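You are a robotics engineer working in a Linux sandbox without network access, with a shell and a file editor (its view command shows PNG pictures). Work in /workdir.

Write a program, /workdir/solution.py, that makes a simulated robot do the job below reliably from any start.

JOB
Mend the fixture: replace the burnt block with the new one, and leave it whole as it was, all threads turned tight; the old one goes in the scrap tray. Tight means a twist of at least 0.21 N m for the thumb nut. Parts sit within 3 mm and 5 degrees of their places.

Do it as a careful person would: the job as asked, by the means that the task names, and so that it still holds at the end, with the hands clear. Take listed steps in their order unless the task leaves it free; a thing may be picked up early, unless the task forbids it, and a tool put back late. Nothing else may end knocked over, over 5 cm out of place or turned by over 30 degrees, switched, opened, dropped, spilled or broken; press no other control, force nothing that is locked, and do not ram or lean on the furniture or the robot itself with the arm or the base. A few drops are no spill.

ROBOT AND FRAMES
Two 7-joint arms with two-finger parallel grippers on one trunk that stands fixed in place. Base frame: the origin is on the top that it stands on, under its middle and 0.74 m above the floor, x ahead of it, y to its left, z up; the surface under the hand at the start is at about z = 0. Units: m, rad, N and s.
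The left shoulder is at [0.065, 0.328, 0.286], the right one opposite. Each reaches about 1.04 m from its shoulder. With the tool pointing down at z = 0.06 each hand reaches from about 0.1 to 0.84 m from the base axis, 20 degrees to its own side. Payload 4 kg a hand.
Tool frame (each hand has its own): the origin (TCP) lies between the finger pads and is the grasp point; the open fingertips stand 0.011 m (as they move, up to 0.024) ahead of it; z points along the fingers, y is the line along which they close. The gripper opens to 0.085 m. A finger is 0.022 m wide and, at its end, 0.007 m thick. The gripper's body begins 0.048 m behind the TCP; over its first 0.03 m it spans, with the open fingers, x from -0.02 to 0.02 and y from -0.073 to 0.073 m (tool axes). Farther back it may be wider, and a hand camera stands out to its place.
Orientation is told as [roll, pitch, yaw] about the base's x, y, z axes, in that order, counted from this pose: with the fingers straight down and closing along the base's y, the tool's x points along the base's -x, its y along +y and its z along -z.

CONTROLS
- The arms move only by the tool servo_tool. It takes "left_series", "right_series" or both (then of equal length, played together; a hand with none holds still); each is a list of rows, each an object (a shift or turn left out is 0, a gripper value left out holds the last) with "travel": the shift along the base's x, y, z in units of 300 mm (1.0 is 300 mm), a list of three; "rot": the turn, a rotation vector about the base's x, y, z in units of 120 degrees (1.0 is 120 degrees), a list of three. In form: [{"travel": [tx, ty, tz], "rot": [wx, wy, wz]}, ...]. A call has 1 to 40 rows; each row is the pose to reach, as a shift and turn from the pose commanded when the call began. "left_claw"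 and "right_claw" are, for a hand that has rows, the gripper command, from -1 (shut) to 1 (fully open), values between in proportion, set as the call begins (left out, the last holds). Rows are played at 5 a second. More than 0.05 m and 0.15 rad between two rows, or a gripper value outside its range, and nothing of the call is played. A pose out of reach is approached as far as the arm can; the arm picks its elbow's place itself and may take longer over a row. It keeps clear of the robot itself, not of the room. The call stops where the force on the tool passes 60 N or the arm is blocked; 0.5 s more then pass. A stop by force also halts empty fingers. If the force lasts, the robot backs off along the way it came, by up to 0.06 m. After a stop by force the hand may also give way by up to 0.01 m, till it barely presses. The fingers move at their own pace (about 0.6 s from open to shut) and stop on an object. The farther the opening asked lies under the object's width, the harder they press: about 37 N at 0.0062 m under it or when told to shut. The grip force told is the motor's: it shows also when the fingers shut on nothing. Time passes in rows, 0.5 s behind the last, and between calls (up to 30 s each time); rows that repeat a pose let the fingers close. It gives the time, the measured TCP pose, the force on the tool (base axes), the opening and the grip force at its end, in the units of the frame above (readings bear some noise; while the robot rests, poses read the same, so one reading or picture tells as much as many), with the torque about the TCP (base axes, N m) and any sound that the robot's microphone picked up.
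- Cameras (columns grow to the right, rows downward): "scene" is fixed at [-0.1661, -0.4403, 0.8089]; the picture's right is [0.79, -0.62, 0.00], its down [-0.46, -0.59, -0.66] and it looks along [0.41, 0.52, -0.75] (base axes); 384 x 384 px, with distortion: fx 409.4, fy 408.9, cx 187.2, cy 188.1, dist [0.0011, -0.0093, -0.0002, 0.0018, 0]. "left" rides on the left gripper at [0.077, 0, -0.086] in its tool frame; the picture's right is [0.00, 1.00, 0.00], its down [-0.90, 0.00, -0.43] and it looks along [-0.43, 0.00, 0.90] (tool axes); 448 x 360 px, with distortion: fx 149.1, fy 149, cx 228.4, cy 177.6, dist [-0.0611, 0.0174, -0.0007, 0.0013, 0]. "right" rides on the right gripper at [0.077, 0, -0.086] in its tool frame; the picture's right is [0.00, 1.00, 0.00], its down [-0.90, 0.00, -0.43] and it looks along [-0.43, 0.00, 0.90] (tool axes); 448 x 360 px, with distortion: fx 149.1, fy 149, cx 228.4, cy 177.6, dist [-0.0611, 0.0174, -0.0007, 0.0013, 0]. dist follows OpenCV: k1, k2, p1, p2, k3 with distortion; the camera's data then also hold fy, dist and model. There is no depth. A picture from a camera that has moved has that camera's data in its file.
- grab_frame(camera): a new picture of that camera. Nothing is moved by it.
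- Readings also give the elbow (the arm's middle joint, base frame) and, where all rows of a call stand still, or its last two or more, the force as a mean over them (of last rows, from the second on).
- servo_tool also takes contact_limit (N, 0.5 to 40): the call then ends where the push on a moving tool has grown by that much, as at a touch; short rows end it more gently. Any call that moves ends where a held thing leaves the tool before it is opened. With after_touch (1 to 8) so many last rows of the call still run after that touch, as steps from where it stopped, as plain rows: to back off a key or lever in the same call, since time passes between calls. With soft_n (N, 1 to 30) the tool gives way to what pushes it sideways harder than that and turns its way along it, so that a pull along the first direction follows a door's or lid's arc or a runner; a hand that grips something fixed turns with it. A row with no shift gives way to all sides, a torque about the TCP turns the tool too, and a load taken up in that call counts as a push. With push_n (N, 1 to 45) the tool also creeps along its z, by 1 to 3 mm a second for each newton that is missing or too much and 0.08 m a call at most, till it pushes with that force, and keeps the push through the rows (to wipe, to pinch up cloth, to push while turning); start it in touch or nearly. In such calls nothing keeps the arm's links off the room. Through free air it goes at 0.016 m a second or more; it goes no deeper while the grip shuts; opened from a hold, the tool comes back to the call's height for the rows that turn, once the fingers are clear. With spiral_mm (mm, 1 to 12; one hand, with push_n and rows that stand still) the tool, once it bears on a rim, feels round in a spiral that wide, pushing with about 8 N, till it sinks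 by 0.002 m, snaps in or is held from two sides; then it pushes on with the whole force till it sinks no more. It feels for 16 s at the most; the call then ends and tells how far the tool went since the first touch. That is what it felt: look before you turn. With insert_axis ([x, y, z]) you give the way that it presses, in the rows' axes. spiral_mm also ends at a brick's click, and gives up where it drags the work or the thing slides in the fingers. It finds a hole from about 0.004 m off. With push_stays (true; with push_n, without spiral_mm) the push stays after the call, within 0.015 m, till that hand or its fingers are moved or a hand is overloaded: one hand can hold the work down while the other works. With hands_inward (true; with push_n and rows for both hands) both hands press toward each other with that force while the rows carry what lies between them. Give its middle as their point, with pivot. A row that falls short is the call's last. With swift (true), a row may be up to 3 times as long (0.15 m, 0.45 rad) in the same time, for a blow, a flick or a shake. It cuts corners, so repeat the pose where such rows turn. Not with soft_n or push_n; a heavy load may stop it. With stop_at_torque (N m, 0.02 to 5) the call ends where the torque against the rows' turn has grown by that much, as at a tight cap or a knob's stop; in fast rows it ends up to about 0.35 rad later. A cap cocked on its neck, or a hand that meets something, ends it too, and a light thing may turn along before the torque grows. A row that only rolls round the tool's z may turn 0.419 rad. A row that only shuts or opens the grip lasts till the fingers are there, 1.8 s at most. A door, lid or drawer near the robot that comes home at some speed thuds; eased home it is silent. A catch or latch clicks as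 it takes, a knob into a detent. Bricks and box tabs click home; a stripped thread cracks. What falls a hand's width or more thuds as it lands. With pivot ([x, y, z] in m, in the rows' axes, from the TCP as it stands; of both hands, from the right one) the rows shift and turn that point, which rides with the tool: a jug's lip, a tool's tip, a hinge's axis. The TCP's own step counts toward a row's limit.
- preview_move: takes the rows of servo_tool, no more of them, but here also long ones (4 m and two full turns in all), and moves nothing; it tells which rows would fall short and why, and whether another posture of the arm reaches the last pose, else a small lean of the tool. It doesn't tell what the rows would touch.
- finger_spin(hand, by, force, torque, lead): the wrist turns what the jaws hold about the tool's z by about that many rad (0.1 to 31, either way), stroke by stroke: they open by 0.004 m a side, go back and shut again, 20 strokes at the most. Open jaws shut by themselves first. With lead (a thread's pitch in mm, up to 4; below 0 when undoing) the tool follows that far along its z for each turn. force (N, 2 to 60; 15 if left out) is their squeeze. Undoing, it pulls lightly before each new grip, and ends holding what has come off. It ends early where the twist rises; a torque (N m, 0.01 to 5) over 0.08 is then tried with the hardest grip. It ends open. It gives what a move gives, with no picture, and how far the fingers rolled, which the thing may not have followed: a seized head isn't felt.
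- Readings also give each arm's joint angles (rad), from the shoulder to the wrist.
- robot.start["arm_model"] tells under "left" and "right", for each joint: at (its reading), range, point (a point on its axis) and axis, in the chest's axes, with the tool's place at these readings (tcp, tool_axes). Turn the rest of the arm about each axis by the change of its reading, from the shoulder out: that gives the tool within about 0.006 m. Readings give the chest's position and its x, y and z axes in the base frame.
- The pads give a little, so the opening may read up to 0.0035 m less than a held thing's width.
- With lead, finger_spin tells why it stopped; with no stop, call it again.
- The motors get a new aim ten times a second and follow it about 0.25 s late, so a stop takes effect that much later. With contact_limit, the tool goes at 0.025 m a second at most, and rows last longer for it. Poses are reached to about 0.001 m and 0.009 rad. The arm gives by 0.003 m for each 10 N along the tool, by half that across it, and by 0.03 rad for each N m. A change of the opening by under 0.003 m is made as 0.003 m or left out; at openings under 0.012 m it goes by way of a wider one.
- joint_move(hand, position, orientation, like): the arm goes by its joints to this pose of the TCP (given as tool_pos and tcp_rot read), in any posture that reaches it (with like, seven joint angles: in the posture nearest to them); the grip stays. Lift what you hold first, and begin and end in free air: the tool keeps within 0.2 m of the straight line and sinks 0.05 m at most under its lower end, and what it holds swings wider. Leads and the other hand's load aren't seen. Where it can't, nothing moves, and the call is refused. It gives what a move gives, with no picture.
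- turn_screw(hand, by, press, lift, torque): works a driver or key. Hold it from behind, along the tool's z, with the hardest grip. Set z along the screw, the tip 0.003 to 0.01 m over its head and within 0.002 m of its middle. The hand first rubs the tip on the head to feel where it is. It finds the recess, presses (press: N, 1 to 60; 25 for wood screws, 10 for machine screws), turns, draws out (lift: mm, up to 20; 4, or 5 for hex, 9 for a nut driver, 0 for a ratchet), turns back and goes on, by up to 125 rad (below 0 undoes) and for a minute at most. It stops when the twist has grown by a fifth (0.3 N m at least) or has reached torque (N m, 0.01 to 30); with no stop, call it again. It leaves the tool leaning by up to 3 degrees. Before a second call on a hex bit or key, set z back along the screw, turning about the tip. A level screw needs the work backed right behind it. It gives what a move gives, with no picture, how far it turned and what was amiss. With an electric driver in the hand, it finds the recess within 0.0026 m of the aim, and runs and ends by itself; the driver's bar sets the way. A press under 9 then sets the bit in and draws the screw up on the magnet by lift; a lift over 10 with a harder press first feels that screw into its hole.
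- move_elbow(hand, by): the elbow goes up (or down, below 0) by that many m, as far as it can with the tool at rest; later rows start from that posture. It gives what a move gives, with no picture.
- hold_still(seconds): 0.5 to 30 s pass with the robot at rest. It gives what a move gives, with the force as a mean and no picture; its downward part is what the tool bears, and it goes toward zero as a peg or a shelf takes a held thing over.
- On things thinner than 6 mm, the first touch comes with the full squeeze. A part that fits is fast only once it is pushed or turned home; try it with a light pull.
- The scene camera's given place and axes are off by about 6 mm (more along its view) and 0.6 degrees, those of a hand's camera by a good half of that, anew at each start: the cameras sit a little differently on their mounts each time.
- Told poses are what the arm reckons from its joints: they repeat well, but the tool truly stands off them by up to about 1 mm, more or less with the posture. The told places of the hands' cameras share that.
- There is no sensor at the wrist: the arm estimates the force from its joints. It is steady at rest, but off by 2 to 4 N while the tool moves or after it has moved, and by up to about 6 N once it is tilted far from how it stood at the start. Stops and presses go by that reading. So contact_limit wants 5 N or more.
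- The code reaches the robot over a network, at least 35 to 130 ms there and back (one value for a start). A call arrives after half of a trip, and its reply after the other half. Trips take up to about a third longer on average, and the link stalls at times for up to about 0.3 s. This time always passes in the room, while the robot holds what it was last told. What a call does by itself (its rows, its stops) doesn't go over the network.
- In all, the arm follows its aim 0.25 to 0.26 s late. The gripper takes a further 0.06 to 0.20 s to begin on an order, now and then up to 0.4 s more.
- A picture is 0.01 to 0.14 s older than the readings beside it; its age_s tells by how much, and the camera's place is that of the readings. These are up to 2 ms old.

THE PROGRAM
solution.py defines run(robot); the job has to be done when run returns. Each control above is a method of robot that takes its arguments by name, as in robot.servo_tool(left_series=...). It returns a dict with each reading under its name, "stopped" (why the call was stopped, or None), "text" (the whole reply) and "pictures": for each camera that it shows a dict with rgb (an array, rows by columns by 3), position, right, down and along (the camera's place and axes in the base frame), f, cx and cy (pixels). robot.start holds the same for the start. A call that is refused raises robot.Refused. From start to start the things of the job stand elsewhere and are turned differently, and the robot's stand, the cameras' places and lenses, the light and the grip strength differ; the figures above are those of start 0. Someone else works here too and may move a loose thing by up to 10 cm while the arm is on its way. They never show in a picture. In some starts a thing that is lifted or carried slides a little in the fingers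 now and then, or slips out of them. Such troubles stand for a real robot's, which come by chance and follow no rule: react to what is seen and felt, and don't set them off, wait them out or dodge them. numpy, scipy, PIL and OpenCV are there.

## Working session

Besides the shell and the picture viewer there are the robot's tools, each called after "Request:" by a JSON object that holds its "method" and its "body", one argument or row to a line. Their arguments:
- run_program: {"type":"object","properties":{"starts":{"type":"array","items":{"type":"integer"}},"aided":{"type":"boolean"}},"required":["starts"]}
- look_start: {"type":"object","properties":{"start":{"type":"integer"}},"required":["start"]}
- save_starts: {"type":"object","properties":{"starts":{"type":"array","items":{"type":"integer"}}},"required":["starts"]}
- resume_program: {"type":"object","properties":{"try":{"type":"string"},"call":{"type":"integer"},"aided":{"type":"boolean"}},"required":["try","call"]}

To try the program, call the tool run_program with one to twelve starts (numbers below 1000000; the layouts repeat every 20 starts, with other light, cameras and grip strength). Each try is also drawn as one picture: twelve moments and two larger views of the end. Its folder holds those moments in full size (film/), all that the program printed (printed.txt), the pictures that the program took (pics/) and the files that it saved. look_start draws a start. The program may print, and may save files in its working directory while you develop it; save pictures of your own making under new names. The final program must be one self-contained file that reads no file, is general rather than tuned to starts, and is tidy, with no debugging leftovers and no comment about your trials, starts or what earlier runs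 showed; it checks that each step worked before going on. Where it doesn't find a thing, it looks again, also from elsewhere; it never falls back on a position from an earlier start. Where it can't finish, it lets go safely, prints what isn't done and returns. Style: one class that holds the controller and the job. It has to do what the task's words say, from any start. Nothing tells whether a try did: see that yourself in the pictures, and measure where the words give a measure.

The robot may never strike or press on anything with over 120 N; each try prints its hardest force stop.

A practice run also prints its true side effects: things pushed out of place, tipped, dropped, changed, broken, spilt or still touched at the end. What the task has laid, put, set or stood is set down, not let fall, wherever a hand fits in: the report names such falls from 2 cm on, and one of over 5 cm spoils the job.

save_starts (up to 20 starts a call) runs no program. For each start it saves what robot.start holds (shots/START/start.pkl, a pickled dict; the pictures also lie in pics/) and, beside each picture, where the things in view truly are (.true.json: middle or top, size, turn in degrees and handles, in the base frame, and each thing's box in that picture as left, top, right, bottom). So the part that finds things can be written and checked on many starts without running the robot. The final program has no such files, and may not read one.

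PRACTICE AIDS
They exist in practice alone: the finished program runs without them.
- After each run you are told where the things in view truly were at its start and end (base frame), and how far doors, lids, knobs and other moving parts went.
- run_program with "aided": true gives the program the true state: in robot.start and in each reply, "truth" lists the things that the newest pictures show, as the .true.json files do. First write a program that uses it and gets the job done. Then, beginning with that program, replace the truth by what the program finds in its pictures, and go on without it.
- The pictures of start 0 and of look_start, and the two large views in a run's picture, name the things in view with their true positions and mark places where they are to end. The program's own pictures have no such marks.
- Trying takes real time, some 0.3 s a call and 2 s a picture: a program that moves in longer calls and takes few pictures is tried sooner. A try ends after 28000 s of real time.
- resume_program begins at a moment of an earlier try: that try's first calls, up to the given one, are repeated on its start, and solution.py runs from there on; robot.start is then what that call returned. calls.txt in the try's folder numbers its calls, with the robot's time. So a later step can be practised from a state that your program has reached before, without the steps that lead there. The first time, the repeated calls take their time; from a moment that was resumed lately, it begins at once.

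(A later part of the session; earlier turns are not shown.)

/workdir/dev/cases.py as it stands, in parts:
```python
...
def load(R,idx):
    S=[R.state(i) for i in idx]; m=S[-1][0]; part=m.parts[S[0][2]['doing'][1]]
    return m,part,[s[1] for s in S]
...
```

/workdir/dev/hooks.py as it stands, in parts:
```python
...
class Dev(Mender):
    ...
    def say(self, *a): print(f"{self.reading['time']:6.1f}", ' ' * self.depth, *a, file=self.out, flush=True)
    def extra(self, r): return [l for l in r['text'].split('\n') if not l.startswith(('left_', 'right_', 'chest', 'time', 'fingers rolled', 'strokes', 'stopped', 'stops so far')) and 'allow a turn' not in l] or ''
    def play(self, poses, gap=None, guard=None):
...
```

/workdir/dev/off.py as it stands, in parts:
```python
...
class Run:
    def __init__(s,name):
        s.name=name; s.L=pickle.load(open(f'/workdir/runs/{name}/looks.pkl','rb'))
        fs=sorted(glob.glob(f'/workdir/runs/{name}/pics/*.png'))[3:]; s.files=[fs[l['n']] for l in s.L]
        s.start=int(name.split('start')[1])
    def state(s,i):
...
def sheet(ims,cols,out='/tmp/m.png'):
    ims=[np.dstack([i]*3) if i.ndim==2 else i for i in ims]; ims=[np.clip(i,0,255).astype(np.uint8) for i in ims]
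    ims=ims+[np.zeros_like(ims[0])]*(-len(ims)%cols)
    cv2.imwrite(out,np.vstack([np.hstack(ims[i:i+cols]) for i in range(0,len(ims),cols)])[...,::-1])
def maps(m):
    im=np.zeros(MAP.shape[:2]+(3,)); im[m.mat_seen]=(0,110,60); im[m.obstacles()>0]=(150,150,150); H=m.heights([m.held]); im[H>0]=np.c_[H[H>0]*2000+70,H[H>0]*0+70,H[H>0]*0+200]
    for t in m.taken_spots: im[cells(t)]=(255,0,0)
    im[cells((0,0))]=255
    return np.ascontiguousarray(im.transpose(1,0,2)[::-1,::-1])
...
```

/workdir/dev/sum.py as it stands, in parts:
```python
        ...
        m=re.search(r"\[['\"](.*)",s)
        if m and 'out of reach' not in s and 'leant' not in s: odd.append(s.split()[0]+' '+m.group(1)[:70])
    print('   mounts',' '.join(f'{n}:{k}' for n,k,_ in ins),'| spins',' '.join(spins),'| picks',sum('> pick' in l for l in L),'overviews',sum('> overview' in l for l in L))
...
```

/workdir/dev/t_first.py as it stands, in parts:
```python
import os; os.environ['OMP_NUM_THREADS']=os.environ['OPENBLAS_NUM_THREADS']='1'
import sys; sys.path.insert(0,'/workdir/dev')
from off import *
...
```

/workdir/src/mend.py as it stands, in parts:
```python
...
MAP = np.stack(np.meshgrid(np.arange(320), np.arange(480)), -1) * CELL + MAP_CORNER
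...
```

Request:
{"method": "run_program", "body": {
  "starts": [0,1,13,42,45,48,50,51,54,57],
  "aided": true
}}

```text
start 0: the program ran to its end; ended at 1218 s after 691 calls; force stops 0; side effects: none; picture: runs/030_start0/film.png
truly, at the start (base frame, m): new block middle [0.192, -0.017, 0.013], turned 38.0 degrees; nest plate middle [0.205, 0.13, 0.033], turned -90.0 degrees; bridge bar middle [0.205, 0.13, 0.065], turned -90.0 degrees; white sleeve middle [0.205, 0.19, 0.051], turned -90.0 degrees; white sleeve middle [0.205, 0.07, 0.051], turned -90.0 degrees; thumb nut middle [0.205, 0.19, 0.083], turned -90.0 degrees; thumb nut middle [0.205, 0.07, 0.083], turned -90.0 degrees; burnt block middle [0.205, 0.13, 0.025], turned -90.0 degrees; scrap tray top [0.145, -0.2, 0.004], turned -93.0 degrees; fixture leaflet middle [0.5, 0.174, 0.133], turned -84.0 degrees; scrap tray middle [0.145, -0.2, 0.014], turned -93.0 degrees
truly, at the end (base frame, m): new block middle [0.205, 0.13, 0.025], turned 90.0 degrees; nest plate middle [0.205, 0.13, 0.033], turned -90.0 degrees; bridge bar middle [0.205, 0.129, 0.065], turned -90.0 degrees; white sleeve middle [0.205, 0.07, 0.051], turned -97.0 degrees; thumb nut middle [0.205, 0.19, 0.083], turned -19.0 degrees; thumb nut middle [0.205, 0.07, 0.083], turned 60.0 degrees; burnt block middle [0.147, -0.204, 0.017], turned -119.0 degrees; scrap tray top [0.145, -0.2, 0.004], turned -93.0 degrees; scrap tray middle [0.145, -0.2, 0.014], turned -93.0 degrees

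start 1: the program ran to its end; ended at 1255 s after 705 calls; force stops 0; side effects: none; picture: runs/030_start1/film.png
truly, at the start (base frame, m): new block middle [0.068, 0.102, 0.013], turned 130.0 degrees; nest plate middle [0.205, 0.23, 0.033], turned -90.0 degrees; bridge bar middle [0.205, 0.23, 0.065], turned -90.0 degrees; white sleeve middle [0.205, 0.29, 0.051], turned -90.0 degrees; thumb nut middle [0.205, 0.29, 0.083], turned -90.0 degrees; thumb nut middle [0.205, 0.17, 0.083], turned -90.0 degrees; scrap tray top [0.145, -0.1, 0.004], turned -93.0 degrees; fixture leaflet middle [0.442, 0.327, 0.133], turned -79.0 degrees; scrap tray middle [0.145, -0.1, 0.014], turned -93.0 degrees
truly, at the end (base frame, m): new block middle [0.205, 0.23, 0.025], turned 90.0 degrees; nest plate middle [0.205, 0.23, 0.033], turned -90.0 degrees; bridge bar middle [0.205, 0.23, 0.065], turned -90.0 degrees; white sleeve middle [0.205, 0.17, 0.051], turned -83.0 degrees; thumb nut middle [0.205, 0.29, 0.083], turned -109.0 degrees; thumb nut middle [0.205, 0.17, 0.083], turned 85.0 degrees; burnt block middle [0.146, -0.082, 0.017], turned -108.0 degrees; scrap tray top [0.145, -0.1, 0.004], turned -93.0 degrees; scrap tray middle [0.145, -0.1, 0.014], turned -93.0 degrees

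start 13: the program ran to its end; ended at 1222 s after 665 calls; force stops 0; side effects: none; picture: runs/030_start13/film.png
truly, at the start (base frame, m): new block middle [0.201, 0.025, 0.013], turned 158.0 degrees; nest plate middle [0.155, 0.18, 0.033], turned -90.0 degrees; bridge bar middle [0.155, 0.18, 0.065], turned -90.0 degrees; white sleeve middle [0.155, 0.24, 0.051], turned -90.0 degrees; white sleeve middle [0.155, 0.12, 0.051], turned -90.0 degrees; thumb nut middle [0.155, 0.24, 0.083], turned -90.0 degrees; thumb nut middle [0.155, 0.12, 0.083], turned -90.0 degrees; scrap tray top [0.095, -0.15, 0.004], turned -93.0 degrees; fixture leaflet middle [0.438, 0.185, 0.133], turned -86.0 degrees
truly, at the end (base frame, m): new block middle [0.155, 0.18, 0.025], turned 90.0 degrees; nest plate middle [0.154, 0.18, 0.033], turned -90.0 degrees; bridge bar middle [0.154, 0.18, 0.065], turned -90.0 degrees; white sleeve middle [0.155, 0.12, 0.051], turned -67.0 degrees; thumb nut middle [0.155, 0.24, 0.083], turned 134.0 degrees; thumb nut middle [0.155, 0.12, 0.083], turned 7.0 degrees; burnt block middle [0.095, -0.149, 0.017], turned -69.0 degrees; scrap tray top [0.095, -0.15, 0.004], turned -93.0 degrees; scrap tray middle [0.095, -0.15, 0.014], turned -93.0 degrees

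start 42: the program ran to its end; ended at 679 s after 400 calls; force stops 0; side effects: none; picture: runs/030_start42/film.png
truly, at the start (base frame, m): new block middle [0.071, 0.093, 0.013], turned 64.0 degrees; nest plate middle [0.205, 0.13, 0.033], turned -90.0 degrees; bridge bar middle [0.205, 0.13, 0.065], turned -90.0 degrees; white sleeve middle [0.205, 0.07, 0.051], turned -90.0 degrees; thumb nut middle [0.205, 0.19, 0.083], turned -90.0 degrees; thumb nut middle [0.205, 0.07, 0.083], turned -90.0 degrees; scrap tray top [0.137, -0.08, 0.004], turned -98.0 degrees; fixture leaflet middle [0.471, 0.171, 0.133], turned -78.0 degrees; scrap tray middle [0.137, -0.08, 0.014], turned -98.0 degrees
truly, at the end (base frame, m): new block middle [0.205, 0.13, 0.025], turned 90.0 degrees; nest plate middle [0.205, 0.131, 0.033], turned -90.0 degrees; bridge bar middle [0.31, -0.19, 0.011], turned -180.0 degrees; white sleeve middle [0.29, -0.121, 0.015], turned 67.0 degrees; white sleeve middle [0.205, 0.071, 0.051], turned -97.0 degrees; thumb nut middle [0.269, -0.02, 0.008], turned 53.0 degrees; thumb nut middle [0.24, -0.081, 0.008], turned 48.0 degrees; burnt block middle [0.137, -0.08, 0.017], turned -107.0 degrees; scrap tray top [0.137, -0.08, 0.004], turned -98.0 degrees; scrap tray middle [0.137, -0.08, 0.014], turned -98.0 degrees
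Stopped: it found no way there; nothing moved. Not done: fit a sleeve; fit a bridge bar; fit a thumb nut; fit a thumb nut; check the finished job

start 45: the program ran to its end; ended at 1260 s after 757 calls; force stops 0; side effects: none; picture: runs/030_start45/film.png
truly, at the start (base frame, m): new block middle [0.236, 0.169, 0.013], turned 52.0 degrees; nest plate middle [0.155, 0.13, 0.033], turned -90.0 degrees; bridge bar middle [0.155, 0.13, 0.065], turned -90.0 degrees; white sleeve middle [0.155, 0.19, 0.051], turned -90.0 degrees; white sleeve middle [0.155, 0.07, 0.051], turned -90.0 degrees; thumb nut middle [0.155, 0.19, 0.083], turned -90.0 degrees; thumb nut middle [0.155, 0.07, 0.083], turned -90.0 degrees; scrap tray top [0.189, -0.132, 0.004], turned -176.0 degrees; fixture leaflet middle [0.423, 0.082, 0.133], turned -81.0 degrees; scrap tray middle [0.189, -0.132, 0.014], turned -176.0 degrees
truly, at the end (base frame, m): new block middle [0.155, 0.13, 0.025], turned 90.0 degrees; nest plate middle [0.156, 0.131, 0.033], turned -90.0 degrees; bridge bar middle [0.155, 0.13, 0.065], turned 90.0 degrees; white sleeve middle [0.156, 0.19, 0.051], turned -14.0 degrees; white sleeve middle [0.155, 0.07, 0.051], turned -159.0 degrees; thumb nut middle [0.155, 0.19, 0.083], turned -171.0 degrees; thumb nut middle [0.155, 0.07, 0.083], turned 37.0 degrees; burnt block middle [0.209, -0.129, 0.017], turned -117.0 degrees; scrap tray top [0.189, -0.133, 0.004], turned -176.0 degrees; scrap tray middle [0.189, -0.133, 0.014], turned -176.0 degrees; fixture leaflet middle [0.423, 0.082, 0.133], turned -81.0 degrees

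start 48: the program ran to its end; ended at 1067 s after 568 calls; force stops 0; side effects: none; picture: runs/030_start48/film.png
truly, at the start (base frame, m): new block middle [0.245, -0.015, 0.013], turned 31.0 degrees; nest plate middle [0.205, 0.13, 0.033], turned -90.0 degrees; bridge bar middle [0.205, 0.13, 0.065], turned -90.0 degrees; white sleeve middle [0.205, 0.19, 0.051], turned -90.0 degrees; white sleeve middle [0.205, 0.07, 0.051], turned -90.0 degrees; thumb nut middle [0.205, 0.19, 0.083], turned -90.0 degrees; thumb nut middle [0.205, 0.07, 0.083], turned -90.0 degrees; burnt block middle [0.205, 0.13, 0.025], turned -90.0 degrees; scrap tray top [0.145, -0.2, 0.004], turned -93.0 degrees; fixture leaflet middle [0.497, 0.179, 0.133], turned -82.0 degrees; scrap tray middle [0.145, -0.2, 0.014], turned -93.0 degrees
truly, at the end (base frame, m): new block middle [0.205, 0.13, 0.025], turned 90.0 degrees; nest plate middle [0.204, 0.13, 0.033], turned -90.0 degrees; bridge bar middle [0.205, 0.131, 0.065], turned -90.0 degrees; white sleeve middle [0.204, 0.07, 0.051], turned -107.0 degrees; thumb nut middle [0.205, 0.19, 0.083], turned -90.0 degrees; thumb nut middle [0.205, 0.07, 0.083], turned 17.0 degrees; burnt block middle [0.145, -0.2, 0.017], turned -123.0 degrees; scrap tray top [0.145, -0.2, 0.004], turned -93.0 degrees; scrap tray middle [0.145, -0.2, 0.014], turned -93.0 degrees

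start 50: the program ran to its end; ended at 479 s after 269 calls; force stops 0; side effects: none; picture: runs/030_start50/film.png
truly, at the start (base frame, m): new block middle [0.08, 0.118, 0.013], turned 18.0 degrees; nest plate middle [0.205, 0.23, 0.033], turned -90.0 degrees; bridge bar middle [0.205, 0.23, 0.065], turned -90.0 degrees; white sleeve middle [0.205, 0.29, 0.051], turned -90.0 degrees; white sleeve middle [0.205, 0.17, 0.051], turned -90.0 degrees; thumb nut middle [0.205, 0.29, 0.083], turned -90.0 degrees; thumb nut middle [0.205, 0.17, 0.083], turned -90.0 degrees; scrap tray top [0.232, -0.053, 0.004], turned 173.0 degrees; fixture leaflet middle [0.489, 0.291, 0.133], turned -91.0 degrees; scrap tray middle [0.232, -0.053, 0.014], turned 173.0 degrees
truly, at the end (base frame, m): new block middle [0.08, 0.118, 0.013], turned 18.0 degrees; nest plate middle [0.256, 0.132, 0.019], turned -103.0 degrees; bridge bar middle [0.33, -0.14, 0.011], turned -135.0 degrees; white sleeve middle [0.231, 0.04, 0.015], turned -90.0 degrees; white sleeve middle [0.29, 0.03, 0.015], turned -104.0 degrees; thumb nut middle [0.17, 0.07, 0.008], turned 124.0 degrees; thumb nut middle [0.269, 0.082, 0.008], turned 141.0 degrees; burnt block middle [0.205, 0.23, 0.025], turned -90.0 degrees; scrap tray top [0.232, -0.053, 0.004], turned 173.0 degrees; scrap tray middle [0.232, -0.053, 0.014], turned 173.0 degrees; fixture leaflet middle [0.489, 0.291, 0.133], turned -91.0 degrees
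Stopped: there is no room to grip the nest plate. Not done: take off a nest plate; put the burnt block in the tray; fit a new block; fit a nest plate; fit a sleeve; fit a sleeve; fit a bridge bar; fit a thumb nut; fit a thumb nut; check the finished job

start 51: the program ran to its end; ended at 1398 s after 843 calls; force stops 0; side effects: none; picture: runs/030_start51/film.png
truly, at the start (base frame, m): nest plate middle [0.155, 0.13, 0.033], turned -90.0 degrees; bridge bar middle [0.155, 0.13, 0.065], turned -90.0 degrees; white sleeve middle [0.155, 0.19, 0.051], turned -90.0 degrees; white sleeve middle [0.155, 0.07, 0.051], turned -90.0 degrees; thumb nut middle [0.155, 0.19, 0.083], turned -90.0 degrees; thumb nut middle [0.155, 0.07, 0.083], turned -90.0 degrees; burnt block middle [0.155, 0.13, 0.025], turned -90.0 degrees; scrap tray top [0.217, -0.137, 0.004], turned 117.0 degrees; fixture leaflet middle [0.455, 0.124, 0.133], turned -93.0 degrees; scrap tray middle [0.217, -0.137, 0.014], turned 117.0 degrees
truly, at the end (base frame, m): new block middle [0.155, 0.13, 0.025], turned 90.0 degrees; nest plate middle [0.155, 0.13, 0.033], turned -90.0 degrees; bridge bar middle [0.155, 0.13, 0.065], turned -90.0 degrees; white sleeve middle [0.155, 0.191, 0.051], turned -133.0 degrees; white sleeve middle [0.155, 0.071, 0.051], turned -85.0 degrees; thumb nut middle [0.155, 0.19, 0.083], turned -94.0 degrees; thumb nut middle [0.155, 0.07, 0.083], turned 127.0 degrees; burnt block middle [0.216, -0.137, 0.017], turned -128.0 degrees; scrap tray top [0.215, -0.139, 0.004], turned 118.0 degrees; scrap tray middle [0.215, -0.139, 0.014], turned 118.0 degrees; fixture leaflet middle [0.455, 0.124, 0.133], turned -93.0 degrees

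start 54: the program ran to its end; ended at 1058 s after 573 calls; force stops 0; side effects: none; picture: runs/030_start54/film.png
truly, at the start (base frame, m): new block middle [0.175, -0.083, 0.013], turned -111.0 degrees; nest plate middle [0.205, 0.13, 0.033], turned -90.0 degrees; bridge bar middle [0.205, 0.13, 0.065], turned -90.0 degrees; white sleeve middle [0.205, 0.19, 0.051], turned -90.0 degrees; white sleeve middle [0.205, 0.07, 0.051], turned -90.0 degrees; thumb nut middle [0.205, 0.19, 0.083], turned -90.0 degrees; thumb nut middle [0.205, 0.07, 0.083], turned -90.0 degrees; scrap tray top [0.145, -0.2, 0.004], turned -93.0 degrees; fixture leaflet middle [0.444, 0.226, 0.133], turned -88.0 degrees
truly, at the end (base frame, m): new block middle [0.205, 0.13, 0.025], turned -90.0 degrees; nest plate middle [0.205, 0.13, 0.033], turned -90.0 degrees; bridge bar middle [0.205, 0.131, 0.065], turned -90.0 degrees; white sleeve middle [0.205, 0.19, 0.051], turned -83.0 degrees; white sleeve middle [0.205, 0.07, 0.051], turned -73.0 degrees; thumb nut middle [0.205, 0.19, 0.083], turned 1.0 degrees; thumb nut middle [0.205, 0.07, 0.083], turned -2.0 degrees; burnt block middle [0.145, -0.2, 0.017], turned -118.0 degrees; scrap tray top [0.145, -0.2, 0.004], turned -93.0 degrees; scrap tray middle [0.145, -0.2, 0.014], turned -93.0 degrees

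start 57: the program ran to its end; ended at 1132 s after 635 calls; force stops 0; side effects: none; picture: runs/030_start57/film.png
truly, at the start (base frame, m): new block middle [0.282, -0.093, 0.013], turned 81.0 degrees; nest plate middle [0.195, -0.23, 0.033], turned 90.0 degrees; bridge bar middle [0.195, -0.23, 0.065], turned 90.0 degrees; white sleeve middle [0.195, -0.29, 0.051], turned 90.0 degrees; white sleeve middle [0.195, -0.17, 0.051], turned 90.0 degrees; thumb nut middle [0.195, -0.29, 0.083], turned 90.0 degrees; thumb nut middle [0.195, -0.17, 0.083], turned 90.0 degrees; burnt block middle [0.195, -0.23, 0.025], turned 90.0 degrees; scrap tray top [0.255, 0.1, 0.004], turned 87.0 degrees
truly, at the end (base frame, m): new block middle [0.195, -0.23, 0.025], turned 89.0 degrees; nest plate middle [0.195, -0.23, 0.033], turned 90.0 degrees; bridge bar middle [0.195, -0.23, 0.065], turned 89.0 degrees; white sleeve middle [0.195, -0.29, 0.051], turned 116.0 degrees; white sleeve middle [0.195, -0.171, 0.051], turned 119.0 degrees; thumb nut middle [0.195, -0.29, 0.083], turned 45.0 degrees; thumb nut middle [0.195, -0.17, 0.083], turned -144.0 degrees; burnt block middle [0.257, 0.1, 0.017], turned 122.0 degrees; scrap tray top [0.256, 0.102, 0.004], turned 88.0 degrees; scrap tray middle [0.256, 0.102, 0.014], turned 88.0 degrees
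```

```bash
cd /workdir; sed -i "s/and 'allow a turn' not in l/and 'allow a turn' not in l and 'head pan' not in l/" dev/hooks.py; sed -i "s/if m and 'out of reach' not in s/if m and 'head pan' not in s and 'out of reach' not in s/" dev/sum.py; python dev/sum.py 030 | grep -v FIXTURE | cut -c1-800
```

```text
== 030_start0  | 1218.3  END real 2117
   mounts block:0 plate:0 sleeve:0 sleeve:0 sleeve:0 bar:1 nut:3 nut:3 nut:0 nut:0 | spins 4.992T 0.559T 4.992T 0.384T | picks 23 overviews 3
   odd: 318.4 heard: thud']; 319.4 SLIP thumb nut; 337.1 thumb nut 0.72 [-0.0 -0.3 -2.5] yaw 0.0 tilt 0/169; 382.0 heard: thud']; 383.1 SLIP bridge bar; 541.2 heard: thud']; 541.2 pick; 581.1 pick; 658.7 heard: thud']; 659.6 SLIP sleeve at; 662.2 sits_true; 772.1 sink; 835.9 thumb nut 0.66 [-0.2 -0.5 -0.5] yaw 0.0 tilt 0/180; 877.9 thumb nut 0.78 [-0.4 -0.1 -0.4] yaw 0.0 tilt 0/0; 1050.2 pick
== 030_start1  | 1254.8  END real 2193
   mounts block:0 plate:0 plate:0 sleeve:0 sleeve:0 bar:0 nut:0 nut:0 nut:0 nut:0 | spins 5.62T 0.192T 5.236T 0.192T | picks 24 overviews 4
   odd: 538.5 SLIP nest plate; 539.5 sits_true; 548.3 grasp; 548.3 pick; 557.7 grasp; 557.7 pick; 566.9 grasp; 566.9 pick; 575.8 grasp; 575.8 pick; 737.1 SLIP thumb nut; 739.7 sits_true; 749.9 thumb nut 0.00 [21.3 241.4 7.2] yaw 0.0 tilt 90/0; 761.6 thumb nut 0.00 [28.8 65.3 7.2] yaw 0.0 tilt 90/0; 778.0 thumb nut 0.74 [0.5 0.5 -0.5] yaw 0.0 tilt 0/180; 1030.6 heard: thud']; 1031.6 SLIP thumb nut; 1033.5 sits_true; 1048.4 thumb nut 0.85 [0.9 0.3 -0.5] yaw -0.0 tilt 0/0
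== 030_start13  | 1221.8  END real 2045
   mounts block:0 plate:0 sleeve:0 sleeve:0 bar:2 nut:0 nut:0 nut:0 | spins 4.992T 0.017T 5.777T 0.035T | picks 19 overviews 3
   odd: 476.6 heard: thud']; 477.7 SLIP nest plate; 528.8 heard: thud']; 529.9 SLIP burnt block; 705.0 grasp; 705.0 pick; 715.8 bridge bar 0.76 [0.4 -0.8 0.1] yaw -0.2 tilt 0/0; 985.7 SLIP thumb nut; 988.9 sits_true; 1008.3 thumb nut 0.78 [0.8 -0.0 -0.4] yaw 0.0 tilt 0/0
== 030_start42 Stopped: it found no way there; nothing moved. Not done: fit a sleeve; fit a bridge bar; fit a thumb nut; fit  | 679.2  END real 1377
   mounts block:0 plate:0 sleeve:0 sleeve:0 | spins  | picks 14 overviews 3
   odd: 368.8 SLIP sleeve at; 445.5 SLIP nest plate; 623.9 SLIP sleeve at; 624.9 sits_true; 637.4 sleeve 0.79 [-0.1 -0.4 1.1] yaw -0.0 tilt 90/90
== 030_start45  | 1260.0  END real 2166
   mounts block:0 plate:1 sleeve:0 sleeve:2 bar:0 bar:0 nut:0 nut:0 | spins 5.637T 0.192T 5.393T 0.017T | picks 24 overviews 3
   odd: 355.7 SLIP bridge bar; 405.1 heard: thud']; 406.2 SLIP sleeve at; 421.2 sleeve 0.96 [-0.0 -0.7 0.2] yaw 0.0 tilt 16/164; 600.4 pick; 730.9 SLIP bridge bar; 734.2 sits_true; 747.8 bridge bar 0.84 [2.3 -0.6 -0.2] yaw 0.3 tilt 23/155; 765.6 grasp; 765.6 pick; 799.3 ['the right wrist leant on something, up to 63 N', 'hardest ; 799.3 HIT; 800.5 ['the right wrist leant on something, up to 5 N', 'hardest p; 802.8 hardest press of base, trunk or arm so far: 62 N']; 804.5 hardest press of base, trunk or arm so far: 62 N']; 807.9 hardest press of base, trunk or arm so far: 62 N']; 810.7 hardest press of base, trunk or arm so far: 62 N']; 810.7 bridge bar 0.83 [-0.9 0.2 -3.9] yaw -0.0 tilt 11/169; 821.1 hardest press of base, trunk or arm so far: 62 N']; 822.2 hardest press of base, trunk or 
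== 030_start48  | 1066.5  END real 1871
   mounts block:0 plate:0 sleeve:2 sleeve:0 bar:0 bar:0 nut:0 nut:0 nut:0 | spins 4.992T 0.541T 5.62T 0.035T | picks 17 overviews 3
   odd: 449.5 heard: thud']; 450.5 SLIP burnt block; 644.9 SLIP bridge bar; 647.5 sits_true; 658.3 bridge bar 0.78 [0.1 -0.5 0.2] yaw -0.2 tilt 0/0; 872.2 heard: thud']; 873.4 SLIP thumb nut; 876.8 sits_true; 887.7 thumb nut 0.78 [0.0 0.4 -0.4] yaw 0.0 tilt 0/0
== 030_start50 Stopped: there is no room to grip the nest plate. Not done: take off a nest plate; put the burnt block in the  | 478.6  END real 1007
   mounts  | spins  | picks 9 overviews 3
   odd: 409.4 SLIP sleeve at; 458.8 heard: thud']; 459.8 SLIP nest plate; 474.0 grasp; 474.0 pick
== 030_start51  | 1397.5  END real 2391
   mounts block:0 plate:0 plate:0 plate:0 sleeve:0 sleeve:0 sleeve:0 bar:0 nut:0 nut:0 nut:0 nut:0 | spins 4.974T 0.209T 5.411T 6.528T | picks 28 overviews 4
   odd: 437.8 nest plate 0.83 [-0.6 -0.2 -1.1] yaw 0.2 tilt 8/8; 458.3 heard: thud']; 582.0 heard: thud']; 582.0 pick; 592.9 pick; 608.2 heard: thud']; 609.5 SLIP nest plate; 633.4 sits_true; 664.2 sits_true; 673.5 nest plate 0.88 [-0.5 0.4 -0.7] yaw -0.0 tilt 10/9; 780.9 heard: thud']; 788.4 sleeve 0.89 [0.4 -0.3 0.5] yaw 0.0 tilt 77/102; 899.4 SLIP thumb nut; 901.9 sits_true; 913.1 thumb nut 0.00 [-115.0 -11.0 7.2] yaw -0.0 tilt 90/0; 931.1 thumb nut 0.79 [-0.0 0.5 1.1] yaw -0.0 tilt 90/90; 1145.5 heard: thud']; 1146.4 SLIP thumb nut; 1149.1 sits_true; 1163.0 thumb nut 0.89 [0.7 0.2 -0.5] yaw -0.0 tilt 0/0
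== 030_start54  | 1057.8  END real 1868
   mounts block:0 plate:0 sleeve:0 sleeve:0 sleeve:0 bar:0 nut:0 nut:0 | spins 5.411T 0.017T 5.428T 0.035T | picks 18 overviews 3
   odd: 409.6 heard: thud']; 410.6 SLIP sleeve at; 512.2 grasp; 512.2 pick; 521.5 new block 0.63 [0.1 0.6 3.5] yaw 0.5 tilt 0/0; 549.1 heard: thud']; 550.3 SLIP new block; 641.2 SLIP sleeve at; 642.2 sits_true
== 030_start57  | 1131.7  END real 2025
   mounts block:0 plate:0 sleeve:0 sleeve:0 sleeve:0 bar:0 nut:0 nut:0 nut:0 | spins 5.219T 0.785T 4.992T 0.017T | picks 19 overviews 3
   odd: 414.1 heard: thud']; 415.0 SLIP sleeve at; 611.1 SLIP sleeve at; 612.1 sits_true; 681.3 heard: thud']; 682.3 SLIP thumb nut; 685.6 sits_true; 696.9 thumb nut 0.69 [0.5 -0.1 -0.5] yaw 0.0 tilt 0/180
```

```bash
cd /workdir; tail -32 runs/030_start42/out.txt | cut -c1-200; echo; tail -12 runs/030_start50/out.txt | cut -c1-200
```

```text
 631.5     . 13 to [332.5 122.5 145.0] [-0.58 0.00 0.00] err [-0.1 -0.0 -0.2] [-3 3 1] F [0 1 -1] gap [12.7] q [0.4 1.1 -1.4 1.4 1.1 1.5 0.8] el 0.47  
 631.5     LOOK 65
 637.4     . 25 to [272.5 122.5 145.0] [-3.78 0.00 0.00] err [0.2 0.6 0.4] [-3 -0 -4] F [1 1 1] gap [12.7] q [0.7 0.7 -0.8 1.5 0.6 1.1 -2.2] el 0.6  
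 637.4     LOOK 66
 637.4     DETECT sleeve 0.79 place [332.5 122.5 20.0] at [334.9 118.6 10.1] up [0.14 -0.99 -0.00] E [-0.1 -0.4 1.1] yaw -0.0 tilt 90/90
 637.4   > pick sleeve
 637.4    > grasp sleeve
 646.8     . 29 to [336.8 105.3 145.0] [-1.43 1.01 0.15] err [0.1 0.4 0.5] [-6 6 0] F [-3 2 -1] gap [33.6] q [-0.3 1.2 -1.3 2.1 1.9 0.1 -0.6] el 0.43  
 648.0     . 3 to [336.8 105.3 55.1] [-1.43 1.01 0.15] err [-0.3 0.4 -0.1] [-6 8 2] F [-3 1 0] gap [33.6] q [-0.3 1.6 -1.3 2.1 2.2 0.3 -0.5] el 0.29  
 648.0     LOOK 67
 648.0     fit sleeve 0.69 at [332.9 133.3 10.1] moved [0.2 -0.2 -0.0] E [0.2 -0.6 1.1] yaw 0.0 tilt 90/90
 649.1     . 2 to [337.1 105.1 55.1] [-1.43 1.01 0.15] err [0.1 0.1 0.1] [-7 6 -1] F [-3 1 0] gap [33.6] q [-0.3 1.6 -1.2 2.1 2.2 0.3 -0.5] el 0.3  
 651.1     . 7 to [337.1 105.1 24.8] [-1.43 1.01 0.15] err [0.5 0.7 -0.1] [-7 6 -1] F [-2 2 1] gap [33.6] q [-0.3 1.6 -1.2 2.1 2.2 0.3 -0.5] el 0.26  
 652.3     . 1 to [337.1 105.1 24.8] [-1.43 1.01 0.15] err [0.2 0.2 -0.1] [-7 6 -1] F [-2 1 -1] gap [18.4] q [-0.3 1.6 -1.2 2.1 2.2 0.3 -0.5] el 0.26  
 652.3     NOT SQUARE sleeve width 0.02 up in tool [-0.52 -0.00 -0.85] at [2.4 0.0 31.7]
 657.9    . 14 to [337.1 105.1 145.0] [-1.43 1.01 0.15] err [0.3 0.8 0.2] [-7 8 -0] F [-1 2 -2] gap [18.4] q [-0.3 1.2 -1.3 2.1 1.9 0.1 -0.5] el 0.43  
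 657.9   > lay_aside sleeve
 662.3    . 17 to [290.0 -105.4 145.0] [-1.57 -0.55 0.00] err [0.3 0.7 1.1] [-1 1 -6] F [1 -0 0] gap [18.4] q [1.6 0.7 0.8 1.8 3.0 -1.2 -2.3] el 0.6  
 662.3    > spot_is_free sleeve
 662.3     LOOK 68
 662.3    > set_down sleeve
 663.6     . 3 to [290.0 -105.4 78.3] [-1.57 -0.55 0.00] err [-0.4 -0.1 -0.0] [-3 3 -5] F [1 -1 0] gap [18.4] q [1.6 0.9 0.9 1.9 2.8 -1.1 -2.1] el 0.54  
 666.0     . 8 to [290.0 -105.4 38.3] [-1.57 -0.55 0.00] err [-0.5 0.3 0.1] [-1 3 -6] F [2 1 0] gap [18.4] q [1.6 1.0 0.9 1.9 2.7 -1.0 -2.1] el 0.52  
 667.9     . 6 to [290.0 -105.4 25.3] [-1.57 -0.55 0.00] err [0.4 0.0 3.7] [-1 3 -6] F [1 1 1] gap [18.4] q [1.6 1.0 0.9 1.9 2.7 -1.0 -2.1] el 0.51 STOP stopped in row 6 (right hand): the force on the
 668.9     . 2 to [290.4 -105.4 26.6] [-1.57 -0.55 -0.01] err [0.0 0.1 2.4] [-2 -2 1] F [1 1 6] gap [18.4] q [1.6 1.0 0.9 1.9 2.7 -1.0 -2.1] el 0.51  
 670.2     . 1 to [290.4 -105.4 28.5] [-1.57 -0.55 -0.01] err [-0.2 0.0 0.0] [-2 -2 1] F [1 2 0] gap [33.6] q [1.6 1.0 0.9 1.9 2.7 -1.0 -2.1] el 0.51  
 672.0     . 6 to [290.2 -87.2 58.4] [-1.57 -0.55 -0.01] err [-0.1 -0.0 0.2] [-2 -2 1] F [1 1 -1] gap [33.6] q [1.6 1.0 0.9 1.8 2.8 -1.1 -2.1] el 0.52  
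 673.4     . 4 to [290.2 -87.2 145.0] [-1.57 -0.55 -0.01] err [-0.1 -0.0 0.3] [-1 -0 -1] F [1 1 -1] gap [33.6] q [1.7 0.8 1.1 1.8 2.8 -1.3 -2.1] el 0.56  
 675.0   . 5 to [290.2 -87.2 145.0] [-1.57 0.00 0.00] err [-0.1 -0.1 0.1] [-2 -7 0] F [0 1 -0] gap [33.6] q [1.6 0.4 1.1 2.1 2.6 -0.9 -1.8] el 0.66  
 679.2   . 16 to [250.0 -240.0 390.0] [-3.14 0.00 0.00] err [-0.3 -0.2 0.3] [-4 -2 2] F [0 2 -1] gap [33.6] q [2.0 0.6 2.5 1.8 2.8 -1.8 -2.7] el 0.64  
 679.2  > withdraw 
 679.2  END real 1377

 474.0    < grasp FALSE
 474.0   < pick FALSE
 475.6   . 4 to [249.2 111.0 145.0] [-1.80 0.24 -0.06] err [-0.2 -0.3 0.0] [-1 -2 -7] F [-3 -0 -1] gap [69.9] q [0.7 0.5 -0.7 1.9 0.6 0.6 -0.3] el 0.65  
 476.8   . 3 to [249.2 111.0 145.0] [-1.80 0.00 0.00] err [0.2 -0.5 -0.5] [-2 2 -4] F [-1 -1 -0] gap [69.9] q [0.8 0.7 -0.6 1.6 0.4 1.0 -0.2] el 0.62  
 476.8   > find nest plate
 476.8    LOOK 42
 476.8    fit nest plate 0.59 at [253.7 123.6 0.1] moved [-0.7 -9.6 0.1] E [-2.3 -8.3 -13.9] yaw -1.4 tilt 0/1
 476.8   > pick nest plate
 476.8    > grasp nest plate
 476.8  > withdraw 
 478.6   . 5 to [249.2 111.0 320.0] [-1.80 0.00 0.00] err [0.4 -0.5 0.1] [1 3 -3] F [-1 0 -1] gap [69.9] q [0.8 0.5 -0.7 1.3 0.3 1.5 -0.1] el 0.66  
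 478.6  END real 1007
```

```bash
cd /workdir; awk '$1>746 && $1<850' runs/030_start45/out.txt | sed 's/\[.head pan[^]]*\]..//; s/, .head pan[^]]*\].//' | cut -c1-260 | sed 's/  */ /g'
```

```text
 747.8 . 25 to [227.6 -47.4 145.0] [-3.54 0.00 0.00] err [0.5 0.4 0.0] [5 3 -3] F [-0 1 0] gap [18.1] q [1.5 0.3 0.6 2.1 -0.3 0.8 -1.1] el 0.69 
 747.8 LOOK 78
 747.8 DETECT bridge bar 0.84 place [270.0 -5.0 20.0] at [274.9 -49.9 16.1] up [0.39 0.05 -0.92] E [2.3 -0.6 -0.2] yaw 0.3 tilt 23/155
 747.8 > pick bridge bar
 747.8 > grasp bridge bar
 758.4 . 21 to [243.6 2.6 145.0] [-1.39 0.31 -0.36] err [-0.3 0.6 -0.8] [5 0 -1] F [-1 1 -0] gap [40.0] q [1.7 0.3 0.6 2.4 0.7 0.1 -0.2] el 0.69 
 759.5 . 3 to [243.6 2.6 72.3] [-1.39 0.31 -0.36] err [0.5 -0.0 0.0] [3 -0 -3] F [-0 -0 -1] gap [40.0] q [1.8 0.6 0.7 2.5 0.6 -0.3 -0.0] el 0.64 
 759.5 LOOK 79
 759.5 fit bridge bar 0.83 at [270.5 -51.1 26.2] moved [-0.1 -0.7 -0.0] E [2.2 -1.3 -0.3] yaw 0.3 tilt 23/155
 760.6 . 2 to [243.5 2.0 72.3] [-1.39 0.31 -0.36] err [0.6 0.6 0.0] [3 -1 -1] F [-0 -0 -1] gap [40.0] q [1.8 0.6 0.7 2.5 0.6 -0.3 -0.1] el 0.64 
 762.8 . 8 to [258.2 3.9 38.1] [-1.39 0.31 -0.36] err [0.4 0.1 -0.7] [3 -1 -1] F [1 0 -1] gap [40.0] q [1.7 0.7 0.7 2.5 0.5 -0.4 -0.0] el 0.6 
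 764.0 . 1 to [258.2 3.9 38.1] [-1.39 0.31 -0.36] err [0.9 0.2 1.2] [1 -1 -5] F [2 1 0] gap [17.5] q [1.7 0.7 0.7 2.5 0.5 -0.4 -0.0] el 0.6 STOP stopped in row 1 (right hand): the held thing left the tool; the commanded pose is now the measured one 
 765.6 . 1 to [259.1 4.1 39.3] [-1.39 0.31 -0.37] err [-0.2 -0.1 -0.1] [4 1 3] F [-0 1 -2] gap [40.0] q [1.7 0.7 0.7 2.5 0.5 -0.4 -0.0] el 0.6 
 765.6 < grasp FALSE
 765.6 < pick FALSE
 767.1 . 5 to [259.1 4.1 145.0] [-1.39 0.31 -0.37] err [-0.2 0.1 0.7] [2 0 3] F [1 1 -2] gap [40.5] q [1.7 0.3 0.5 2.4 0.6 0.1 -0.0] el 0.69 
 769.0 . 5 to [259.1 4.1 145.0] [-1.39 0.00 0.00] err [-0.2 0.3 0.3] [4 4 -2] F [-2 1 1] gap [40.0] q [0.9 0.4 -0.2 1.9 0.1 0.8 0.6] el 0.67 
 769.0 > find bridge bar
 770.6 . 5 to [274.9 -50.6 145.0] [-1.51 0.00 0.00] err [0.3 -0.2 0.4] [4 4 0] F [-0 2 1] gap [40.5] q [0.8 0.3 -0.1 2.1 0.1 0.8 0.7] el 0.68 
 770.6 LOOK 80
 770.6 fit bridge bar 0.74 at [270.0 -50.9 26.2] moved [-0.5 0.1 0.0] E [2.7 -0.1 -0.2] yaw -0.1 tilt 23/159
 770.6 > pick bridge bar
 770.6 > grasp bridge bar
 772.5 . 5 to [252.5 -53.5 145.0] [-1.43 0.06 -0.40] err [-0.2 -0.5 0.1] [-4 -4 4] F [-0 1 1] gap [40.0] q [1.6 0.2 0.3 2.3 0.7 0.5 -0.1] el 0.69 
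 773.7 . 3 to [252.5 -53.5 67.1] [-1.43 0.06 -0.40] err [-0.2 0.3 0.2] [3 1 -1] F [-0 1 0] gap [40.0] q [1.7 0.5 0.6 2.4 0.9 0.1 -0.5] el 0.65 
 773.7 LOOK 81
 773.7 fit bridge bar 0.88 at [269.6 -50.5 26.3] moved [-0.4 0.4 0.1] E [2.3 0.4 -0.1] yaw 0.0 tilt 23/159
 774.7 . 2 to [252.1 -53.0 67.1] [-1.43 0.06 -0.40] err [0.3 -0.5 -0.0] [3 1 -1] F [-1 1 0] gap [40.0] q [1.7 0.5 0.6 2.4 0.9 0.1 -0.5] el 0.65 
 776.9 . 8 to [266.7 -51.0 32.9] [-1.43 0.06 -0.40] err [0.4 0.4 -0.1] [3 1 -2] F [0 -0 0] gap [40.0] q [1.8 0.7 0.7 2.4 0.9 -0.1 -0.5] el 0.6 
 778.5 . 1 to [266.7 -51.0 32.9] [-1.43 0.06 -0.40] err [0.2 0.3 -0.2] [3 -1 -1] F [-0 -0 0] gap [25.9] q [1.8 0.7 0.7 2.4 0.9 -0.1 -0.5] el 0.6 
 778.5 NOT SQUARE bridge bar width 0.026 up in tool [-0.01 0.00 1.00] at [-0.2 -0.0 7.0]
 783.8 . 13 to [266.7 -51.0 145.0] [-1.43 0.06 -0.40] err [0.2 -0.3 -0.1] [3 1 -0] F [-1 1 -2] gap [25.9] q [1.5 0.3 0.3 2.3 0.7 0.5 -0.1] el 0.69 
 783.8 > lay_aside bridge bar
 790.2 . 29 to [350.9 -271.0 145.0] [-3.93 0.72 0.72] err [0.2 -0.2 -0.3] [0 -2 -4] F [1 3 -4] gap [25.9] q [-0.0 0.9 0.4 1.7 -0.6 1.7 -0.1] el 0.56 
 790.2 > spot_is_free bridge bar
 790.2 LOOK 82
 790.2 > set_down bridge bar
 791.2 . 2 to [350.9 -271.0 129.9] [-3.93 0.72 0.72] err [-0.3 0.3 0.7] [3 -2 -2] F [1 2 -3] gap [25.9] q [-0.0 0.9 0.4 1.7 -0.6 1.7 -0.1] el 0.55 
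 793.6 . 8 to [350.9 -271.0 89.9] [-3.93 0.72 0.72] err [0.2 0.2 -0.0] [1 1 -2] F [2 2 -3] gap [25.9] q [-0.0 1.0 0.4 1.7 -0.6 1.6 -0.0] el 0.52 
 795.5 . 6 to [350.9 -271.0 76.9] [-3.93 0.72 0.72] err [-0.4 0.5 3.4] [-1 1 -3] F [1 1 -2] gap [25.9] q [-0.0 1.0 0.4 1.7 -0.6 1.6 0.0] el 0.51 STOP stopped in row 6 (right hand): the force on the tool changed by as much as was asked; the commanded pose n
 796.4 . 2 to [350.5 -270.5 77.9] [-3.93 0.72 0.72] err [0.1 0.1 2.3] [0 -2 2] F [1 1 3] gap [25.9] q [-0.0 1.0 0.4 1.7 -0.6 1.6 0.0] el 0.51 
 797.7 . 1 to [350.5 -270.5 79.7] [-3.93 0.72 0.72] err [0.4 0.1 -0.4] [-1 -2 -1] F [1 1 -2] gap [40.5] q [-0.0 1.0 0.4 1.7 -0.6 1.6 0.0] el 0.51 
 799.3 . 6 to [371.5 -291.7 98.0] [-3.93 0.72 0.72] err [-11.6 8.2 -2.1] [0 3 19] F [0 0 -2] gap [40.5] q [-0.0 1.0 0.4 1.6 -0.6 1.7 -0.0] el 0.51 STOP stopped in row 6 (right hand): the arm was blocked (hand on something outside); the commanded pose is no
 800.5 . 3 to [359.9 -283.5 145.0] [-3.93 0.73 0.74] err [0.3 -0.1 -0.4] [-2 0 -3] F [1 2 -3] gap [40.5] q [-0.0 0.9 0.4 1.6 -0.6 1.7 -0.1] el 0.55 ['the right wrist leant on something, up to 5 N', 'hardest press of base, trunk or arm so far: 62 N']
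 802.8 . 9 to [359.9 -283.5 145.0] [-3.93 0.00 0.00] err [0.6 -0.2 -0.9] [-5 1 -4] F [-0 0 -1] gap [40.5] q [0.7 0.3 0.6 2.2 -0.2 0.7 -0.7] el 0.69 ['hardest press of base, trunk or arm so far: 62 N']
 802.8 > find bridge bar
 804.5 . 5 to [340.0 -260.0 145.0] [-3.84 0.00 0.00] err [0.1 0.1 -0.4] [-5 0 -4] F [1 -1 2] gap [40.5] q [0.7 0.2 0.6 2.3 -0.2 0.7 -0.7] el 0.69 ['hardest press of base, trunk or arm so far: 62 N']
 804.5 LOOK 83
 804.5 fit bridge bar 0.45 at [352.3 -269.5 76.0] moved [4.5 -1.8 0.0] E [31.8 -34.8 51.0] yaw -56.3 tilt 90/169
 804.5 > search bridge bar
 804.5 LOOK 84
 807.9 . 13 to [342.5 -260.0 145.0] [-2.24 0.00 0.00] err [-0.1 -0.2 -0.6] [-0 -2 -2] F [1 1 1] gap [40.5] q [0.5 0.2 0.3 2.2 -0.1 0.7 0.8] el 0.7 ['hardest press of base, trunk or arm so far: 62 N']
 807.9 LOOK 85
 810.7 . 9 to [342.5 -260.0 145.0] [-4.65 0.00 0.00] err [0.4 0.1 -0.7] [-2 3 -2] F [0 -0 -2] gap [40.5] q [1.3 0.5 1.5 2.3 -0.7 0.9 -0.9] el 0.64 ['hardest press of base, trunk or arm so far: 62 N']
 810.7 LOOK 86
 810.7 DETECT bridge bar 0.83 place [342.5 -260.0 20.0] at [311.8 -227.6 25.7] up [-0.13 0.13 -0.98] E [-0.9 0.2 -3.9] yaw -0.0 tilt 11/169
 810.7 > pick bridge bar
 810.7 > grasp bridge bar
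 821.1 . 17 to [303.0 -217.9 145.0] [-3.96 -0.75 -0.69] err [0.4 0.1 -1.0] [2 3 -2] F [-1 0 0] gap [40.5] q [1.9 0.8 0.8 2.3 0.6 0.8 -2.5] el 0.58 ['hardest press of base, trunk or arm so far: 62 N']
 822.2 . 3 to [303.0 -217.9 84.3] [-3.96 -0.75 -0.69] err [0.1 -0.5 -1.0] [2 4 -3] F [-1 1 -0] gap [40.5] q [1.8 0.9 0.6 2.3 0.6 0.7 -2.7] el 0.53 ['hardest press of base, trunk or arm so far: 62 N']
 822.2 LOOK 87
 822.2 fit bridge bar 0.87 at [313.4 -228.7 36.5] moved [0.1 0.4 -0.0] E [-0.8 0.5 -3.9] yaw 0.0 tilt 11/169
 823.3 . 2 to [303.1 -217.5 84.3] [-3.96 -0.75 -0.69] err [0.3 -0.7 -0.8] [2 5 -2] F [-1 2 -0] gap [40.5] q [1.8 0.9 0.6 2.3 0.6 0.7 -2.7] el 0.53 ['hardest press of base, trunk or arm so far: 62 N']
 826.0 . 10 to [303.0 -217.6 34.1] [-3.96 -0.75 -0.69] err [0.5 -0.3 -0.3] [2 3 -2] F [-1 2 -1] gap [40.5] q [1.8 1.1 0.6 2.3 0.6 0.6 -2.8] el 0.47 ['hardest press of base, trunk or arm so far: 62 N']
 827.1 . 1 to [303.0 -217.6 34.1] [-3.96 -0.75 -0.69] err [0.5 -0.2 -0.3] [2 3 -2] F [-1 2 -2] gap [25.9] q [1.8 1.1 0.6 2.3 0.6 0.6 -2.8] el 0.47 ['hardest press of base, trunk or arm so far: 62 N']
 827.1 NOT SQUARE bridge bar width 0.026 up in tool [-0.93 -0.00 0.36] at [10.0 0.0 11.1]
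 832.3 . 13 to [303.0 -217.6 145.0] [-3.96 -0.75 -0.69] err [0.4 -0.1 -0.3] [2 5 -2] F [-1 4 -1] gap [25.9] q [1.8 0.7 0.7 2.3 0.6 0.8 -2.6] el 0.59 ['hardest press of base, trunk or arm so far: 62 N']
 832.3 > lay_aside bridge bar
 836.8 . 17 to [349.1 -269.2 145.0] [-3.93 0.72 0.72] err [0.6 -0.1 -0.8] [1 6 -1] F [2 3 -4] gap [25.9] q [-0.2 0.8 0.1 1.7 -0.5 1.6 -0.2] el 0.57 ['hardest press of base, trunk or arm so far: 62 N']
 836.8 > spot_is_free bridge bar
 836.8 LOOK 88
 836.8 > set_down bridge bar
 837.8 . 2 to [349.1 -269.2 117.4] [-3.93 0.72 0.72] err [0.3 -0.0 -0.6] [-0 0 -2] F [2 4 -3] gap [25.9] q [-0.2 0.9 0.1 1.7 -0.5 1.5 -0.2] el 0.55 ['hardest press of base, trunk or arm so far: 62 N']
 840.1 . 8 to [349.1 -269.2 77.4] [-3.93 0.72 0.72] err [0.5 0.8 -0.5] [1 -1 -0] F [1 1 -2] gap [25.9] q [-0.2 1.0 0.1 1.7 -0.5 1.5 -0.2] el 0.52 ['hardest press of base, trunk or arm so far: 62 N']
 842.1 . 6 to [349.1 -269.2 64.4] [-3.93 0.72 0.72] err [1.2 -1.4 2.2] [1 9 6] F [2 1 -1] gap [25.9] q [-0.2 1.0 0.1 1.7 -0.5 1.4 -0.2] el 0.51 STOP stopped in row 6 (right hand): the force on the tool changed by as much as was asked; the commanded pose no
 843.1 . 2 to [350.3 -270.6 64.2] [-3.93 0.73 0.73] err [0.3 -0.2 2.0] [1 4 3] F [2 0 2] gap [25.9] q [-0.2 1.0 0.1 1.7 -0.5 1.5 -0.2] el 0.51 ['hardest press of base, trunk or arm so far: 62 N']
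 844.3 . 1 to [350.3 -270.6 65.7] [-3.93 0.73 0.73] err [-0.2 0.7 0.1] [1 -2 -1] F [1 1 -2] gap [40.5] q [-0.2 1.0 0.1 1.7 -0.5 1.4 -0.2] el 0.51 ['hardest press of base, trunk or arm so far: 62 N']
 846.0 . 6 to [371.4 -291.9 83.7] [-3.93 0.73 0.73] err [-12.2 6.8 -0.1] [2 1 24] F [0 3 -3] gap [40.5] q [-0.2 1.0 0.1 1.6 -0.5 1.5 -0.2] el 0.51 STOP stopped in row 6 (right hand): the arm was blocked (hand on something outside); the commanded pose is no
 847.4 . 4 to [359.2 -285.1 145.0] [-3.93 0.73 0.75] err [0.2 0.3 -0.5] [1 -1 -2] F [0 2 -3] gap [40.5] q [-0.2 0.9 0.1 1.6 -0.4 1.6 -0.3] el 0.55 ['the right wrist leant on something, up to 8 N', 'hardest press of base, trunk or arm so far: 62 N']
 849.7 . 9 to [359.2 -285.1 145.0] [-3.93 0.00 0.00] err [-0.3 0.3 -0.4] [-3 -2 -5] F [-1 2 -0] gap [40.5] q [0.3 0.2 0.2 2.2 -0.1 0.7 -0.9] el 0.69 ['hardest press of base, trunk or arm so far: 62 N']
 849.7 > find bridge bar
```

```bash
cd /workdir; cat > /tmp/v.py <<'EOF'
import sys; sys.path.insert(0,'/workdir/dev')
from off import *
import os
for d in sorted(glob.glob('/workdir/runs/026*')+glob.glob('/workdir/runs/027*')):
    L=pickle.load(open(d+'/looks.pkl','rb')); mat=np.unpackbits(L[-1]['mat']).reshape(MAP.shape[:2])>0
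    n=mat[100:380].sum(0); xs=MAP[0,:,0][n>30]; print(os.path.basename(d), round(xs.min(),3), round(xs.max(),3), end=' | ')
ims=[]
for s in (45,42,50,51,57,13):
    R=Run(f'030_start{s}'); i=max(i for i,l in enumerate(R.L) if l['time']<800); m,v,l=R.state(i); im=maps(m); cv2.putText(im,str(s),(5,20),0,0.6,(255,255,0),2); ims.append(im)
sheet(ims,3)
EOF
python /tmp/v.py
```

```text
026_start10 -0.053 0.64 | 026_start11 -0.1 0.59 | 026_start12 -0.1 0.542 | 026_start13 -0.1 0.59 | 026_start14 -0.053 0.64 | 026_start17 -0.1 0.452 | 026_start18 -0.053 0.643 | 026_start19 -0.05 0.645 | 026_start4 -0.053 0.645 | 026_start6 -0.053 0.643 | 026_start7 -0.053 0.643 | 026_start8 -0.053 0.643 | 027_start0 -0.053 0.64 | 027_start1 -0.053 0.645 | 027_start13 -0.1 0.592 | 027_start15 -0.053 0.643 | 027_start16 -0.053 0.643 | 027_start2 -0.053 0.64 | 027_start5 -0.1 0.592 | 027_start9 -0.055 0.643 | 
```

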